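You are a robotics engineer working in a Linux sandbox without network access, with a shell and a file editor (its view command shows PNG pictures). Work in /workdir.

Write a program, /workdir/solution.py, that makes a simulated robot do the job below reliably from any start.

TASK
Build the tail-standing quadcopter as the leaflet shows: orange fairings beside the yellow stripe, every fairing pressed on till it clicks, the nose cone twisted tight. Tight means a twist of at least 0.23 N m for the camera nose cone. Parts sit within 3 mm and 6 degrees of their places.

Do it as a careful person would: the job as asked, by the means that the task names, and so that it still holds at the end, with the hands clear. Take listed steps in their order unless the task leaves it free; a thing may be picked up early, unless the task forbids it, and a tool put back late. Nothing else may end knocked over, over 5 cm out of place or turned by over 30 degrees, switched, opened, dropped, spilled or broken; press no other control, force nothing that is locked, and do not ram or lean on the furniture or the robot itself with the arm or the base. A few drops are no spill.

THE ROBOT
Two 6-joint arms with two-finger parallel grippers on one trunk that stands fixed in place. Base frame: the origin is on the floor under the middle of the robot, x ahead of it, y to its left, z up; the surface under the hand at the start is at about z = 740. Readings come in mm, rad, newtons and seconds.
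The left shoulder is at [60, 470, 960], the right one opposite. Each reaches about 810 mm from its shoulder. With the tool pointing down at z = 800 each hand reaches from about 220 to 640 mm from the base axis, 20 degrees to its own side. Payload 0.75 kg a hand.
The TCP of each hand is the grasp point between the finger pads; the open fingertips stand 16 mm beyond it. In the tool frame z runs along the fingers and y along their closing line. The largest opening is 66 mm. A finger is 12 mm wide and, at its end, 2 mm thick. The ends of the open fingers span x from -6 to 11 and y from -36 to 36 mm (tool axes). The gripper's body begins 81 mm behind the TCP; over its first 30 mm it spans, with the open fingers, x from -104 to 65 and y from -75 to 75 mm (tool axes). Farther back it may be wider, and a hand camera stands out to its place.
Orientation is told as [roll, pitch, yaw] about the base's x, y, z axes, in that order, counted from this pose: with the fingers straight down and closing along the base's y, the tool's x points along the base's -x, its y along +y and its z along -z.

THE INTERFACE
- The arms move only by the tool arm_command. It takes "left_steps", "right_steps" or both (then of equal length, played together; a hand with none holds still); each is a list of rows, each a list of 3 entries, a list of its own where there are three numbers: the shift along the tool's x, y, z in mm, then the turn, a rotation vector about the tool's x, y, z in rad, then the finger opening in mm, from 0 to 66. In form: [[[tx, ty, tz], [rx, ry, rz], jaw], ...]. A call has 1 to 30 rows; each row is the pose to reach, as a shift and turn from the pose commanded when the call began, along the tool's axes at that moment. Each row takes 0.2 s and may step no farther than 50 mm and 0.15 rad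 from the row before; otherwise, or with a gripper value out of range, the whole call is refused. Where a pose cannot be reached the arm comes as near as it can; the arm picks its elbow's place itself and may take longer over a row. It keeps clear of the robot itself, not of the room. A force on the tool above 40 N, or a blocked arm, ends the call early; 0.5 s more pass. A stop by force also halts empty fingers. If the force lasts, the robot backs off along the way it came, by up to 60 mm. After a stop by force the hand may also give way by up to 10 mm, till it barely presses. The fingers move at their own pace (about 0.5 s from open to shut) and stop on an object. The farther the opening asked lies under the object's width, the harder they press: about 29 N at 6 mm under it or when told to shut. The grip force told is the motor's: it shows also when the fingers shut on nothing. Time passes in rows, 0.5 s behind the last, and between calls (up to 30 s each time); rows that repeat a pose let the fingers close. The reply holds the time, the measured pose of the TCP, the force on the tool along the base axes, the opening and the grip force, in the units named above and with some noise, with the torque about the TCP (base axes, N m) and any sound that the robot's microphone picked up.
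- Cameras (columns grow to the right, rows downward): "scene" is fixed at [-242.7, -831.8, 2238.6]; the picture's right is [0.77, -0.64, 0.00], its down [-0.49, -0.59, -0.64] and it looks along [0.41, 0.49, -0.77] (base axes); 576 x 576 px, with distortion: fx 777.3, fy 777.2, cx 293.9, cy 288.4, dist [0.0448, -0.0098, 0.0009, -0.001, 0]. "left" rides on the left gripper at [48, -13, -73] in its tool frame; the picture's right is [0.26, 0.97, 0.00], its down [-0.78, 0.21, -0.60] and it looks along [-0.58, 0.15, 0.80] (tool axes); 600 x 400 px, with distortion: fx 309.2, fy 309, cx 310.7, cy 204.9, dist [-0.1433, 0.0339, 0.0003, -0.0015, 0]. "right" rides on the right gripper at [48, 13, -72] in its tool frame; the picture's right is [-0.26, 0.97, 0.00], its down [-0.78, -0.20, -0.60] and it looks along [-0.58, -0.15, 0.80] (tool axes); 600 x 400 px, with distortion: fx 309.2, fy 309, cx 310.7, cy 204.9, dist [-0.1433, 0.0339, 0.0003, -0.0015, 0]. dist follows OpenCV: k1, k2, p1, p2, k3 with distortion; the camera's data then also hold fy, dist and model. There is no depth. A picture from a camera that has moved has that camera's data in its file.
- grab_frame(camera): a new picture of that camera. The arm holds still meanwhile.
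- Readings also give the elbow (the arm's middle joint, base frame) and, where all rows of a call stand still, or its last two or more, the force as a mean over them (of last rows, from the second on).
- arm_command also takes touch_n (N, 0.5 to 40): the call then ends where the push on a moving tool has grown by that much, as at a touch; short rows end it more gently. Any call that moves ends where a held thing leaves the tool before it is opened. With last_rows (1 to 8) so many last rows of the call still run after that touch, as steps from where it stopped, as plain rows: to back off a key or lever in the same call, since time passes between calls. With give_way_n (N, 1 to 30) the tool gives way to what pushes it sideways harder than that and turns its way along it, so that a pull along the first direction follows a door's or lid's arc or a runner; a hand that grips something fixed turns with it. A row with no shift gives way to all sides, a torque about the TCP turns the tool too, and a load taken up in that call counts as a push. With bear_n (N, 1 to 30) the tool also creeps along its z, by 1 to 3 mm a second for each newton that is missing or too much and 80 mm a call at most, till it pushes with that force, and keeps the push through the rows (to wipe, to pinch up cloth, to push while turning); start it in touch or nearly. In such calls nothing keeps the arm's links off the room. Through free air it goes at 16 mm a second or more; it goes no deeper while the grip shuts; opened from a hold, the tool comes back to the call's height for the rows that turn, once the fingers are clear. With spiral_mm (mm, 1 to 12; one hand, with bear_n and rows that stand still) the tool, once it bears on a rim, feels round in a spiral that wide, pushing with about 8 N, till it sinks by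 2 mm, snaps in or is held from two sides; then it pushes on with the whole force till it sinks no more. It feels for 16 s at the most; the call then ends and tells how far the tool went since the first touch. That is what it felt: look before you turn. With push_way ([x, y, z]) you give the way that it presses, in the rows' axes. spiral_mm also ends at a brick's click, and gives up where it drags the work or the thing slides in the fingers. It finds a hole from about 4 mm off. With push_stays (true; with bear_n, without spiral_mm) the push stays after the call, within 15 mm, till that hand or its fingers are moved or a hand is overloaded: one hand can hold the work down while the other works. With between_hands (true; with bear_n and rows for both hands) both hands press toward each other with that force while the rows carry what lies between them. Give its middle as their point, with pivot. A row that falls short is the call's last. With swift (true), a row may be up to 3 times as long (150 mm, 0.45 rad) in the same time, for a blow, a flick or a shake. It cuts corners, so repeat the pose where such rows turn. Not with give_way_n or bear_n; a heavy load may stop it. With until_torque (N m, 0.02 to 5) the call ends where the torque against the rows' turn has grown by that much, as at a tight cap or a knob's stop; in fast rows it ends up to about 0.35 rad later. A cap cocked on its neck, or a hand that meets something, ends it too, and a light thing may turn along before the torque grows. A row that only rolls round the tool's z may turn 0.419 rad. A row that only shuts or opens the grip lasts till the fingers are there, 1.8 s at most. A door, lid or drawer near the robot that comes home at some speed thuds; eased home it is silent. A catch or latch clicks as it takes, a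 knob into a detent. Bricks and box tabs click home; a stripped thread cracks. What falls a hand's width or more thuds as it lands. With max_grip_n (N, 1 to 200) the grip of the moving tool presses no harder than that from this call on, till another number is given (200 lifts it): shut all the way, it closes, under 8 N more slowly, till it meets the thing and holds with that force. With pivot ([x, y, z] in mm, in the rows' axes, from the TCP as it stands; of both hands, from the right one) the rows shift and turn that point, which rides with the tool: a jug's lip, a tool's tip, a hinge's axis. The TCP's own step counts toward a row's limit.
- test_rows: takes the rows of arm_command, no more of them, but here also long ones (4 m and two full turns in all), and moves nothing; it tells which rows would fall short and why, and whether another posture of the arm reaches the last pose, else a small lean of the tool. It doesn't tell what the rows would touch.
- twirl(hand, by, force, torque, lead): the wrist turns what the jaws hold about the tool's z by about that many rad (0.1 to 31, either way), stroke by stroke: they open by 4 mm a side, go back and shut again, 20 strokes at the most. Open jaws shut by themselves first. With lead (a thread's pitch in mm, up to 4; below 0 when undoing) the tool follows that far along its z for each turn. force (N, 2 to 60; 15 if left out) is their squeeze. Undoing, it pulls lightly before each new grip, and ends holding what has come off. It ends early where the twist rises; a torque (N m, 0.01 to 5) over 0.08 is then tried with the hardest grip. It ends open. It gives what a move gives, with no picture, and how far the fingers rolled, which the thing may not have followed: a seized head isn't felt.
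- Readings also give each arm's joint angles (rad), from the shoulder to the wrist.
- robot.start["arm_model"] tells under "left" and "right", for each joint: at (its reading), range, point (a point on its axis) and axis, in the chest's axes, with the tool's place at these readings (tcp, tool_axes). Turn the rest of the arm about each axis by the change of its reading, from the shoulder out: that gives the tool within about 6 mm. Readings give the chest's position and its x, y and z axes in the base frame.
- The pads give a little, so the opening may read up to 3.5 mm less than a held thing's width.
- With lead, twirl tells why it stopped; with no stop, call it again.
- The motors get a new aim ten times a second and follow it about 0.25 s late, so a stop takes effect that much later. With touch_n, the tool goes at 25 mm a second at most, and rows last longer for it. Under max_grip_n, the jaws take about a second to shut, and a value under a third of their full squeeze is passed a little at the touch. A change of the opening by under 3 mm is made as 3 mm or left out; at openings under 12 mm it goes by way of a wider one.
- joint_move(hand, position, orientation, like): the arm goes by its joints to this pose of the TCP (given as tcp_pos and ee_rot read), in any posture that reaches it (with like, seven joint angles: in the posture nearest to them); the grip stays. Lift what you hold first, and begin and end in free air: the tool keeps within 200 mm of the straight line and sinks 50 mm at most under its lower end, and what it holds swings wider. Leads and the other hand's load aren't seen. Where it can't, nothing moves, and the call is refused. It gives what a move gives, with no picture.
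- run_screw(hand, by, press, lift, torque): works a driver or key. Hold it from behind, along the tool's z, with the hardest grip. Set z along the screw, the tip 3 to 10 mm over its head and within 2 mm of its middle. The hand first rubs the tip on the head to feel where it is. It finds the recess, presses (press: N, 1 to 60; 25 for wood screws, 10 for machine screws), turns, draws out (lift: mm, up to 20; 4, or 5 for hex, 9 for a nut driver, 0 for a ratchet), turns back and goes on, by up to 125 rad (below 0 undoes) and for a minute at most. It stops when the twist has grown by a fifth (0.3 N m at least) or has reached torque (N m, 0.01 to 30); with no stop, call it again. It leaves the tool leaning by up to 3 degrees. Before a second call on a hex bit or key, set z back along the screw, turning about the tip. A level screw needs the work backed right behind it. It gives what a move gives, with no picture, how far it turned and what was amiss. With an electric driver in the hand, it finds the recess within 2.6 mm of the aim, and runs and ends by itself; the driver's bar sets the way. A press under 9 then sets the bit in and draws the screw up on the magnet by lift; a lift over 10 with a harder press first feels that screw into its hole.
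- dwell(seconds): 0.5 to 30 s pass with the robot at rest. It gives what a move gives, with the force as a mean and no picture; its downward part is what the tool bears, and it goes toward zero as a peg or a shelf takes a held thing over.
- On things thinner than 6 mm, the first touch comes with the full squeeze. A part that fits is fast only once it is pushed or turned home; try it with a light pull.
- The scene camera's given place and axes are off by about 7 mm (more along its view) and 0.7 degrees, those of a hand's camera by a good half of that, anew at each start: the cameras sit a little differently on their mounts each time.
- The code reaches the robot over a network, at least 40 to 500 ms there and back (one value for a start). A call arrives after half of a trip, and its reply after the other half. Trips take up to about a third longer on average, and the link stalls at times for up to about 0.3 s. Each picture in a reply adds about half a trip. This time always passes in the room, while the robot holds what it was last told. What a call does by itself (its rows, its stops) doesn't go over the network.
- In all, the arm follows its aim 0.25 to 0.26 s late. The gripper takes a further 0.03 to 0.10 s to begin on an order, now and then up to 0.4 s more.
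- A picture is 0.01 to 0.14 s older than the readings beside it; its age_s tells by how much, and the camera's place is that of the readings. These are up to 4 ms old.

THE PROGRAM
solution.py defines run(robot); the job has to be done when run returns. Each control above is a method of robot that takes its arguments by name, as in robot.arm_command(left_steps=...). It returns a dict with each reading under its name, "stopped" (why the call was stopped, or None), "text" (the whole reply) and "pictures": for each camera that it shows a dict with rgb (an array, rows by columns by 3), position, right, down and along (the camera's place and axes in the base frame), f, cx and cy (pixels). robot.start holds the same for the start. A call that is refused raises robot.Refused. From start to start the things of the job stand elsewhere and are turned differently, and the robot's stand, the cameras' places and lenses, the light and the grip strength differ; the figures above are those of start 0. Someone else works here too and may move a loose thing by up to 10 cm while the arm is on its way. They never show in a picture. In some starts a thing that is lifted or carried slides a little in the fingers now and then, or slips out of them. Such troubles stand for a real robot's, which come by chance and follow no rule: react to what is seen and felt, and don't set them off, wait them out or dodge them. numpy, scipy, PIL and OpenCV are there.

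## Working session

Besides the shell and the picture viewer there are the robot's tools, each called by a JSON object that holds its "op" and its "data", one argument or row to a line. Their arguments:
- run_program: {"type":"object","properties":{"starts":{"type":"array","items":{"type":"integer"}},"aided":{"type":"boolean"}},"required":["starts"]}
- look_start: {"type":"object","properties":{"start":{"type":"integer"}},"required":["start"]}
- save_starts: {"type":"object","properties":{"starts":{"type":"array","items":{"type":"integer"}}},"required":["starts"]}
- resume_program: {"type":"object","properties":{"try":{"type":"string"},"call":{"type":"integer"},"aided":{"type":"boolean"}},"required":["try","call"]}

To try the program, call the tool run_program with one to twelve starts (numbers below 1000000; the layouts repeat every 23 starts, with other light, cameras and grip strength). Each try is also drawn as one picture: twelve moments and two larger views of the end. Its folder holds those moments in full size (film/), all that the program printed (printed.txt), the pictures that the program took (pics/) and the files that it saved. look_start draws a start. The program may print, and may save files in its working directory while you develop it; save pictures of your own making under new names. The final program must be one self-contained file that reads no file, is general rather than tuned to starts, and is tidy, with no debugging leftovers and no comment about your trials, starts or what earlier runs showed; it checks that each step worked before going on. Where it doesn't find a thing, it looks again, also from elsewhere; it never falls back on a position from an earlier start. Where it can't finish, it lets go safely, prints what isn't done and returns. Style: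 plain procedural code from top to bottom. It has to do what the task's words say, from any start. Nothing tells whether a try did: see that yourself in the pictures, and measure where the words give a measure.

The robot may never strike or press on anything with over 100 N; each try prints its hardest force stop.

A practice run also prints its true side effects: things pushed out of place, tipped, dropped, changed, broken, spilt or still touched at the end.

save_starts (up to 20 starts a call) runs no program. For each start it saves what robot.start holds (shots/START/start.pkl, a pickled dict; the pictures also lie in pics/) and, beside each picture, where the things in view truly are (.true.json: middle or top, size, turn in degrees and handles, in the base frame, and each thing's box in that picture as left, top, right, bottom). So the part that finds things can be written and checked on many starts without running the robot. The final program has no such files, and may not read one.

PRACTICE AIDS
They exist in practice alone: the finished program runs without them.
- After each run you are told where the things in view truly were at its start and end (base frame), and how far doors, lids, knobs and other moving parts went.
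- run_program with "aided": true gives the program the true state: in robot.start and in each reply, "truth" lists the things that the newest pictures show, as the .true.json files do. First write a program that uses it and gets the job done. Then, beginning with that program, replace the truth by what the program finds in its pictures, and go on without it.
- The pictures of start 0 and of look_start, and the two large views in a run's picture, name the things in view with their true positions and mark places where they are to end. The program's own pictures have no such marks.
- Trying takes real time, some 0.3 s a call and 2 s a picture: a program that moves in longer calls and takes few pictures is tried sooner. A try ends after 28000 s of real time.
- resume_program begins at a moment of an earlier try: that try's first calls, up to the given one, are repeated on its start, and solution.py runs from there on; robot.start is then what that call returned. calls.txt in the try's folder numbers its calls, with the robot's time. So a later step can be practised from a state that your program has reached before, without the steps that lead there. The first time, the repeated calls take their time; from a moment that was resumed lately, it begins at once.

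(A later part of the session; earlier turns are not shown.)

{"op": "run_program", "data": {
  "starts": [252,253,254,255,256,257,258,259,260,314]
}}

```text
start 252: the program ran to its end; ended at 1233 s after 663 calls; force stops 0; side effects: none; picture: runs/059_start252/film.png
truly, at the start (base frame, mm): wing middle [516.0, 128.0, 772.0], turned 10.0 degrees; wing motor middle [480.0, -168.0, 771.0], turned -24.0 degrees; wing middle [462.0, 221.0, 772.0], turned -4.0 degrees; wing motor middle [459.0, -217.0, 771.0], turned -24.0 degrees; wing middle [462.0, 293.0, 772.0], turned -11.0 degrees; wing motor middle [437.0, -267.0, 771.0], turned -24.0 degrees; wing middle [511.0, 413.0, 772.0], turned 7.0 degrees; wing motor middle [416.0, -316.0, 771.0], turned -24.0 degrees; blue battery middle [709.0, -87.0, 777.0], turned -46.0 degrees; white fairing middle [630.0, -125.0, 761.0], turned 9.0 degrees; white fairing middle [652.0, -379.0, 761.0], turned 24.0 degrees; orange fairing middle [603.0, -207.0, 761.0], turned 9.0 degrees; orange fairing middle [631.0, -306.0, 761.0], turned -28.0 degrees; camera nose cone middle [747.0, -232.0, 778.0], turned -112.0 degrees; striped fuselage middle [525.0, 0.0, 812.0], turned -90.0 degrees; scrap tray middle [545.0, -980.0, 752.0], turned -90.0 degrees
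truly, at the end (base frame, mm): wing middle [480.0, 44.0, 838.0], turned 135.0 degrees; wing motor middle [588.0, 63.0, 811.0], turned -161.0 degrees; wing middle [569.0, -44.0, 838.0], turned -44.0 degrees; wing middle [480.0, -44.0, 838.0], turned -136.0 degrees; wing middle [569.0, 44.0, 838.0], turned 45.0 degrees; white fairing middle [588.0, -63.0, 839.0], turned 37.0 degrees; white fairing middle [589.0, 63.0, 839.0], turned 84.0 degrees; orange fairing middle [460.0, -63.0, 839.0], turned 86.0 degrees; orange fairing middle [461.0, 63.0, 839.0], turned -118.0 degrees; camera nose cone middle [525.0, 0.0, 909.0], turned -91.0 degrees
The quadcopter is built.

start 253: the program ran to its end; ended at 1334 s after 599 calls; force stops 0; side effects: none; picture: runs/059_start253/film.png
truly, at the start (base frame, mm): wing middle [564.0, 131.0, 772.0], turned 19.0 degrees; wing motor middle [451.0, -175.0, 771.0], turned -38.0 degrees; wing middle [473.0, 229.0, 772.0], turned -7.0 degrees; wing motor middle [418.0, -218.0, 771.0], turned -38.0 degrees; wing middle [404.0, 320.0, 772.0], turned -17.0 degrees; wing motor middle [385.0, -260.0, 771.0], turned -38.0 degrees; wing middle [532.0, 406.0, 772.0], turned -8.0 degrees; wing motor middle [352.0, -303.0, 771.0], turned -38.0 degrees; blue battery middle [682.0, -196.0, 777.0], turned -67.0 degrees; white fairing middle [612.0, -233.0, 761.0], turned 1.0 degrees; white fairing middle [625.0, -387.0, 761.0], turned -30.0 degrees; orange fairing middle [551.0, -174.0, 761.0], turned 14.0 degrees; orange fairing middle [546.0, -271.0, 761.0], turned 6.0 degrees; camera nose cone middle [686.0, -299.0, 778.0], turned -77.0 degrees; motor stand middle [402.0, -239.0, 759.0], turned -128.0 degrees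; striped fuselage middle [525.0, 0.0, 812.0], turned -90.0 degrees
truly, at the end (base frame, mm): wing middle [481.0, -44.0, 838.0], turned -135.0 degrees; wing motor middle [589.0, 63.0, 811.0], turned -69.0 degrees; wing middle [570.0, -44.0, 838.0], turned -44.0 degrees; wing middle [569.0, 44.0, 838.0], turned 44.0 degrees; wing middle [481.0, 45.0, 838.0], turned 134.0 degrees; white fairing middle [589.0, -63.0, 839.0], turned 101.0 degrees; white fairing middle [589.0, 63.0, 839.0], turned 23.0 degrees; orange fairing middle [462.0, -64.0, 839.0], turned 100.0 degrees; orange fairing middle [462.0, 64.0, 839.0], turned -101.0 degrees; camera nose cone middle [525.0, 0.0, 909.0], turned -94.0 degrees
The quadcopter is built.

start 254: the program ran to its end; ended at 1318 s after 637 calls; force stops 0; side effects: none; picture: runs/059_start254/film.png
truly, at the start (base frame, mm): wing middle [577.0, 123.0, 772.0], turned -33.0 degrees; wing motor middle [320.0, -119.0, 771.0], turned 38.0 degrees; wing middle [485.0, 238.0, 772.0], turned 11.0 degrees; wing motor middle [353.0, -161.0, 771.0], turned 38.0 degrees; wing middle [579.0, 304.0, 772.0], turned -6.0 degrees; wing motor middle [386.0, -204.0, 771.0], turned 38.0 degrees; wing middle [567.0, 390.0, 772.0], turned 41.0 degrees; wing motor middle [419.0, -246.0, 771.0], turned 38.0 degrees; blue battery middle [641.0, -166.0, 777.0], turned -46.0 degrees; white fairing middle [512.0, -232.0, 761.0], turned 28.0 degrees; white fairing middle [647.0, -254.0, 761.0], turned 18.0 degrees; orange fairing middle [511.0, -145.0, 761.0], turned -5.0 degrees; orange fairing middle [514.0, -320.0, 761.0], turned -28.0 degrees; camera nose cone middle [744.0, -196.0, 778.0], turned -64.0 degrees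; motor stand middle [370.0, -182.0, 759.0], turned -52.0 degrees; striped fuselage middle [525.0, 0.0, 812.0], turned -90.0 degrees
truly, at the end (base frame, mm): wing middle [570.0, -44.0, 838.0], turned -44.0 degrees; wing middle [569.0, 44.0, 838.0], turned 45.0 degrees; wing motor middle [589.0, 63.0, 811.0], turned 45.0 degrees; wing middle [481.0, -44.0, 838.0], turned -134.0 degrees; wing middle [481.0, 44.0, 838.0], turned 135.0 degrees; white fairing middle [589.0, 63.0, 839.0], turned 167.0 degrees; white fairing middle [589.0, -63.0, 839.0], turned 28.0 degrees; orange fairing middle [461.0, 63.0, 839.0], turned -119.0 degrees; orange fairing middle [462.0, -64.0, 839.0], turned -66.0 degrees; camera nose cone middle [525.0, 0.0, 909.0], turned -90.0 degrees
The quadcopter is built.

start 255: the program ran to its end; ended at 1412 s after 735 calls; force stops 0; side effects: none; picture: runs/059_start255/film.png
truly, at the start (base frame, mm): wing middle [558.0, 116.0, 772.0], turned 1.0 degrees; wing motor middle [366.0, -72.0, 771.0], turned 15.0 degrees; wing middle [553.0, 206.0, 772.0], turned 18.0 degrees; wing motor middle [380.0, -124.0, 771.0], turned 15.0 degrees; wing middle [455.0, 301.0, 772.0], turned -3.0 degrees; wing motor middle [394.0, -176.0, 771.0], turned 15.0 degrees; wing middle [653.0, 295.0, 772.0], turned 30.0 degrees; wing motor middle [408.0, -228.0, 771.0], turned 15.0 degrees; blue battery middle [652.0, -194.0, 777.0], turned -31.0 degrees; white fairing middle [512.0, -179.0, 761.0], turned -35.0 degrees; white fairing middle [487.0, -312.0, 761.0], turned 13.0 degrees; orange fairing middle [610.0, -89.0, 761.0], turned -12.0 degrees; orange fairing middle [507.0, -242.0, 761.0], turned 9.0 degrees; camera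 nose cone middle [698.0, -263.0, 778.0], turned -80.0 degrees; motor stand middle [387.0, -150.0, 759.0], turned -75.0 degrees; striped fuselage middle [525.0, 0.0, 812.0], turned -90.0 degrees
truly, at the end (base frame, mm): wing middle [481.0, 45.0, 838.0], turned 134.0 degrees; wing middle [569.0, 44.0, 838.0], turned 45.0 degrees; wing motor middle [589.0, 63.0, 811.0], turned 36.0 degrees; wing middle [481.0, -44.0, 838.0], turned -135.0 degrees; wing middle [569.0, -44.0, 838.0], turned -45.0 degrees; wing motor middle [462.0, -64.0, 811.0], turned 89.0 degrees; white fairing middle [589.0, 63.0, 839.0], turned -97.0 degrees; white fairing middle [589.0, -64.0, 839.0], turned -10.0 degrees; orange fairing middle [461.0, -64.0, 839.0], turned -136.0 degrees; orange fairing middle [462.0, 64.0, 839.0], turned -115.0 degrees; camera nose cone middle [525.0, 0.0, 909.0], turned -90.0 degrees
The quadcopter is built.

start 256: the program ran to its end; ended at 1175 s after 582 calls; force stops 0; side effects: none; picture: runs/059_start256/film.png
truly, at the start (base frame, mm): wing middle [493.0, 62.0, 772.0], turned 19.0 degrees; wing motor middle [502.0, -246.0, 771.0], turned -3.0 degrees; wing middle [552.0, 133.0, 772.0], turned 7.0 degrees; wing motor middle [499.0, -300.0, 771.0], turned -3.0 degrees; wing middle [543.0, 201.0, 772.0], turned 6.0 degrees; wing motor middle [496.0, -354.0, 771.0], turned -3.0 degrees; wing middle [536.0, 310.0, 772.0], turned 7.0 degrees; wing motor middle [494.0, -408.0, 771.0], turned -3.0 degrees; blue battery middle [670.0, -306.0, 777.0], turned -26.0 degrees; white fairing middle [642.0, -232.0, 761.0], turned 27.0 degrees; white fairing middle [604.0, -479.0, 761.0], turned -29.0 degrees; orange fairing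 middle [594.0, -291.0, 761.0], turned 6.0 degrees; orange fairing middle [637.0, -405.0, 761.0], turned -1.0 degrees; camera nose cone middle [742.0, -315.0, 778.0], turned -84.0 degrees; striped fuselage middle [525.0, -100.0, 812.0], turned -90.0 degrees; motor stand middle [498.0, -327.0, 759.0], turned -93.0 degrees
truly, at the end (base frame, mm): wing middle [570.0, -56.0, 838.0], turned 44.0 degrees; wing motor middle [589.0, -37.0, 811.0], turned -14.0 degrees; wing middle [570.0, -144.0, 838.0], turned -44.0 degrees; wing middle [481.0, -55.0, 838.0], turned 134.0 degrees; wing middle [481.0, -144.0, 838.0], turned -135.0 degrees; white fairing middle [589.0, -163.0, 839.0], turned 89.0 degrees; white fairing middle [590.0, -38.0, 839.0], turned 180.0 degrees; orange fairing middle [461.0, -163.0, 839.0], turned 95.0 degrees; orange fairing middle [462.0, -36.0, 839.0], turned 30.0 degrees; camera nose cone middle [525.0, -100.0, 909.0], turned -91.0 degrees
The quadcopter is built.

start 257: the program ran to its end; ended at 1177 s after 584 calls; force stops 0; side effects: none; picture: runs/059_start257/film.png
truly, at the start (base frame, mm): wing middle [468.0, 154.0, 772.0], turned -32.0 degrees; wing motor middle [382.0, -145.0, 771.0], turned 11.0 degrees; wing middle [546.0, 243.0, 772.0], turned 7.0 degrees; wing motor middle [393.0, -198.0, 771.0], turned 11.0 degrees; wing middle [514.0, 309.0, 772.0], turned -4.0 degrees; wing motor middle [403.0, -251.0, 771.0], turned 11.0 degrees; wing middle [519.0, 402.0, 772.0], turned 7.0 degrees; wing motor middle [414.0, -304.0, 771.0], turned 11.0 degrees; blue battery middle [633.0, -116.0, 777.0], turned -31.0 degrees; white fairing middle [624.0, -238.0, 761.0], turned -10.0 degrees;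 white fairing middle [692.0, -352.0, 761.0], turned 18.0 degrees; orange fairing middle [541.0, -186.0, 761.0], turned -6.0 degrees; orange fairing middle [568.0, -260.0, 761.0], turned 4.0 degrees; camera nose cone middle [722.0, -230.0, 778.0], turned -85.0 degrees; striped fuselage middle [525.0, 0.0, 812.0], turned -90.0 degrees; scrap tray middle [545.0, -980.0, 752.0], turned -90.0 degrees
truly, at the end (base frame, mm): wing middle [480.0, -44.0, 838.0], turned -135.0 degrees; wing motor middle [588.0, 63.0, 811.0], turned 16.0 degrees; wing middle [569.0, -45.0, 838.0], turned -45.0 degrees; wing middle [569.0, 44.0, 838.0], turned 45.0 degrees; wing middle [481.0, 44.0, 838.0], turned 135.0 degrees; white fairing middle [588.0, 63.0, 839.0], turned 79.0 degrees; white fairing middle [588.0, -64.0, 839.0], turned 39.0 degrees; orange fairing middle [461.0, -63.0, 839.0], turned -61.0 degrees; orange fairing middle [462.0, 64.0, 839.0], turned -108.0 degrees; camera nose cone middle [525.0, 0.0, 909.0], turned -90.0 degrees
The quadcopter is built.

start 258: the program ran to its end; ended at 1146 s after 594 calls; force stops 0; side effects: none; picture: runs/059_start258/film.png
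truly, at the start (base frame, mm): wing middle [620.0, 151.0, 772.0], turned -18.0 degrees; wing motor middle [348.0, -184.0, 771.0], turned 29.0 degrees; wing middle [609.0, 235.0, 772.0], turned 4.0 degrees; wing motor middle [374.0, -232.0, 771.0], turned 29.0 degrees; wing middle [501.0, 263.0, 772.0], turned 11.0 degrees; wing motor middle [401.0, -279.0, 771.0], turned 29.0 degrees; wing middle [538.0, 354.0, 772.0], turned 2.0 degrees; wing motor middle [427.0, -326.0, 771.0], turned 29.0 degrees; blue battery middle [682.0, -186.0, 777.0], turned -64.0 degrees; white fairing middle [522.0, -156.0, 761.0], turned -19.0 degrees; white fairing middle [634.0, -365.0, 761.0], turned 27.0 degrees; orange fairing middle [618.0, -174.0, 761.0], turned -27.0 degrees; orange fairing middle [584.0, -258.0, 761.0], turned 24.0 degrees; camera nose cone middle [692.0, -262.0, 778.0], turned -86.0 degrees; striped fuselage middle [525.0, 0.0, 812.0], turned -90.0 degrees; motor stand middle [388.0, -255.0, 759.0], turned -61.0 degrees
truly, at the end (base frame, mm): wing middle [481.0, 44.0, 838.0], turned 135.0 degrees; wing motor middle [589.0, 63.0, 811.0], turned -10.0 degrees; wing middle [569.0, -44.0, 838.0], turned -45.0 degrees; wing middle [569.0, 44.0, 838.0], turned 44.0 degrees; wing middle [481.0, -44.0, 838.0], turned -134.0 degrees; white fairing middle [589.0, 63.0, 839.0], turned 103.0 degrees; white fairing middle [588.0, -64.0, 839.0], turned 39.0 degrees; orange fairing middle [462.0, -64.0, 839.0], turned 18.0 degrees; orange fairing middle [461.0, 64.0, 839.0], turned -84.0 degrees; camera nose cone middle [525.0, 0.0, 909.0], turned -90.0 degrees; motor stand middle [386.0, -254.0, 759.0], turned -61.0 degrees
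The quadcopter is built.

start 259: the program ran to its end; ended at 1508 s after 729 calls; force stops 1, the hardest at 40 N; side effects: none; picture: runs/059_start259/film.png
truly, at the start (base frame, mm): wing middle [440.0, 158.0, 772.0], turned -28.0 degrees; wing motor middle [366.0, -152.0, 771.0], turned 20.0 degrees; wing middle [437.0, 233.0, 772.0], turned -1.0 degrees; wing motor middle [384.0, -202.0, 771.0], turned 20.0 degrees; wing middle [554.0, 243.0, 772.0], turned -9.0 degrees; wing motor middle [403.0, -253.0, 771.0], turned 20.0 degrees; wing middle [543.0, 391.0, 772.0], turned 28.0 degrees; wing motor middle [422.0, -304.0, 771.0], turned 20.0 degrees; blue battery middle [680.0, -55.0, 777.0], turned -67.0 degrees; white fairing middle [569.0, -222.0, 761.0], turned 29.0 degrees; white fairing middle [500.0, -263.0, 761.0], turned -18.0 degrees; orange fairing middle [633.0, -112.0, 761.0], turned 31.0 degrees; orange fairing middle [585.0, -321.0, 761.0], turned 37.0 degrees; camera nose cone middle [678.0, -189.0, 778.0], turned -73.0 degrees; striped fuselage middle [525.0, 0.0, 812.0], turned -90.0 degrees; scrap tray middle [545.0, -980.0, 752.0], turned -90.0 degrees
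truly, at the end (base frame, mm): wing middle [480.0, -44.0, 838.0], turned -135.0 degrees; wing motor middle [589.0, 63.0, 811.0], turned 27.0 degrees; wing middle [480.0, 44.0, 838.0], turned 135.0 degrees; wing middle [569.0, 44.0, 838.0], turned 45.0 degrees; wing middle [569.0, -44.0, 838.0], turned -44.0 degrees; white fairing middle [589.0, -63.0, 839.0], turned 158.0 degrees; white fairing middle [589.0, 63.0, 839.0], turned -9.0 degrees; orange fairing middle [461.0, -64.0, 839.0], turned -3.0 degrees; camera nose cone middle [525.0, 0.0, 909.0], turned -89.0 degrees
The quadcopter is built.

start 260: the program ran to its end; ended at 1276 s after 688 calls; force stops 0; side effects: none; picture: runs/059_start260/film.png
truly, at the start (base frame, mm): wing middle [568.0, 129.0, 772.0], turned -24.0 degrees; wing motor middle [452.0, -129.0, 771.0], turned -22.0 degrees; wing middle [428.0, 209.0, 772.0], turned -9.0 degrees; wing motor middle [432.0, -179.0, 771.0], turned -22.0 degrees; wing middle [430.0, 287.0, 772.0], turned 19.0 degrees; wing motor middle [412.0, -229.0, 771.0], turned -22.0 degrees; wing middle [599.0, 374.0, 772.0], turned -7.0 degrees; wing motor middle [391.0, -279.0, 771.0], turned -22.0 degrees; blue battery middle [662.0, -153.0, 777.0], turned -15.0 degrees; white fairing middle [528.0, -246.0, 761.0], turned -4.0 degrees; white fairing middle [498.0, -364.0, 761.0], turned -8.0 degrees; orange fairing middle [574.0, -153.0, 761.0], turned -2.0 degrees; orange fairing middle [536.0, -302.0, 761.0], turned 15.0 degrees; camera nose cone middle [649.0, -291.0, 778.0], turned -70.0 degrees; motor stand middle [422.0, -204.0, 759.0], turned -112.0 degrees; striped fuselage middle [525.0, 0.0, 812.0], turned -90.0 degrees
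truly, at the end (base frame, mm): wing middle [480.0, -44.0, 838.0], turned -135.0 degrees; wing middle [569.0, -44.0, 838.0], turned -45.0 degrees; wing middle [481.0, 45.0, 838.0], turned 135.0 degrees; wing motor middle [462.0, 64.0, 811.0], turned 10.0 degrees; wing middle [569.0, 44.0, 838.0], turned 45.0 degrees; white fairing middle [588.0, 64.0, 839.0], turned 24.0 degrees; white fairing middle [589.0, -63.0, 839.0], turned -21.0 degrees; orange fairing middle [462.0, 64.0, 839.0], turned -93.0 degrees; orange fairing middle [461.0, -63.0, 839.0], turned 88.0 degrees; camera nose cone middle [525.0, 0.0, 909.0], turned -91.0 degrees
The quadcopter is built.

start 314: the program ran to its end; ended at 1479 s after 721 calls; force stops 0; side effects: none; picture: runs/059_start314/film.png
truly, at the start (base frame, mm): wing middle [435.0, 144.0, 772.0], turned 25.0 degrees; wing motor middle [336.0, -192.0, 771.0], turned 38.0 degrees; wing middle [479.0, 215.0, 772.0], turned 5.0 degrees; wing motor middle [369.0, -235.0, 771.0], turned 38.0 degrees; wing middle [434.0, 296.0, 772.0], turned -32.0 degrees; wing motor middle [401.0, -277.0, 771.0], turned 38.0 degrees; wing middle [463.0, 405.0, 772.0], turned -15.0 degrees; wing motor middle [434.0, -320.0, 771.0], turned 38.0 degrees; blue battery middle [638.0, -175.0, 777.0], turned -69.0 degrees; white fairing middle [654.0, -122.0, 761.0], turned 3.0 degrees; white fairing middle [639.0, -361.0, 761.0], turned 34.0 degrees; orange fairing middle [637.0, -53.0, 761.0], turned -34.0 degrees; orange fairing middle [573.0, -223.0, 761.0], turned 16.0 degrees; camera nose cone middle [688.0, -260.0, 778.0], turned -57.0 degrees; striped fuselage middle [525.0, 0.0, 812.0], turned -90.0 degrees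; motor stand middle [385.0, -256.0, 759.0], turned -52.0 degrees
truly, at the end (base frame, mm): wing middle [570.0, 43.0, 838.0], turned 44.0 degrees; wing motor middle [589.0, 63.0, 811.0], turned 23.0 degrees; wing middle [570.0, -44.0, 838.0], turned -44.0 degrees; wing middle [481.0, 44.0, 838.0], turned 135.0 degrees; wing middle [480.0, -44.0, 838.0], turned -136.0 degrees; white fairing middle [590.0, 62.0, 839.0], turned 101.0 degrees; white fairing middle [590.0, -63.0, 839.0], turned 157.0 degrees; orange fairing middle [462.0, 64.0, 839.0], turned 171.0 degrees; orange fairing middle [461.0, -63.0, 839.0], turned -47.0 degrees; camera nose cone middle [525.0, 0.0, 909.0], turned -91.0 degrees; motor stand middle [383.0, -256.0, 759.0], turned -52.0 degrees
The quadcopter is built.
```

View /workdir/runs/059_start259/film.png

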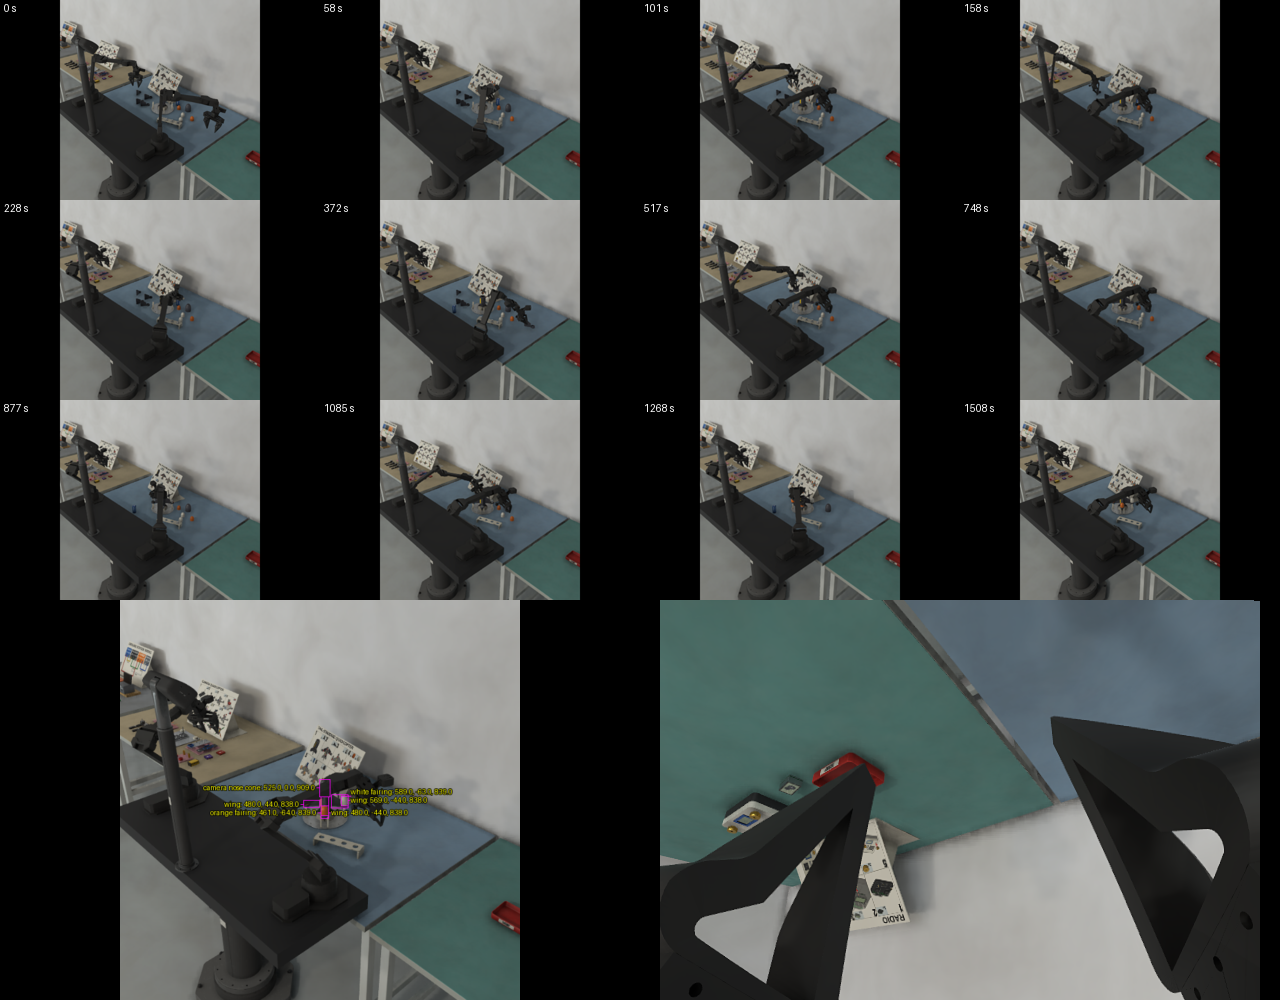

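```bash
cd /workdir && ls runs/059_start259 runs/059_start259/film && cat runs/059_start259/printed.txt && head -5 runs/059_start259/calls.txt && grep -n -i "force\|stop" runs/059_start259/calls.txt | head
```

```text
runs/059_start259:
calls.txt
film
film.png
pics
printed.txt
solution.py

runs/059_start259/film:
00_0s.png
01_58s.png
02_101s.png
03_158s.png
04_228s.png
05_372s.png
06_517s.png
07_748s.png
08_877s.png
09_1085s.png
10_1268s.png
11_1508s.png
The quadcopter is built.
1 0.9 s joint_move
2 4.6 s arm_command
3 5.5 s joint_move
4 8.1 s arm_command
5 8.3 s grab_frame
```

```bash
cd /workdir && cat pm.py; ls runs/059_start259/pics | grep png | tail -14
```

```text
import sys,cv2,glob,numpy as np
from mont import mont,gam
run=glob.glob('runs/'+sys.argv[1]+'*')[0]; ims=[]
for n in sys.argv[4:]:
    f=glob.glob(f'{run}/pics/{int(n):03d}_*.png')[0]; i=gam(cv2.imread(f)[...,::-1],0.7)
    if 'scene' not in f: i=i[::-1,::-1]
    i=i.copy(); cv2.putText(i,f.split('/')[-1],(5,15),0,0.5,(255,255,0),1); ims.append(i)
mont(ims,'v/a.png',int(sys.argv[2]),float(sys.argv[3]))
706_right.png
708_right.png
710_right.png
717_right.png
719_right.png
726_right.png
738_right.png
740_right.png
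742_right.png
766_right.png
768_right.png
770_right.png
785_right.png
788_left.png
```

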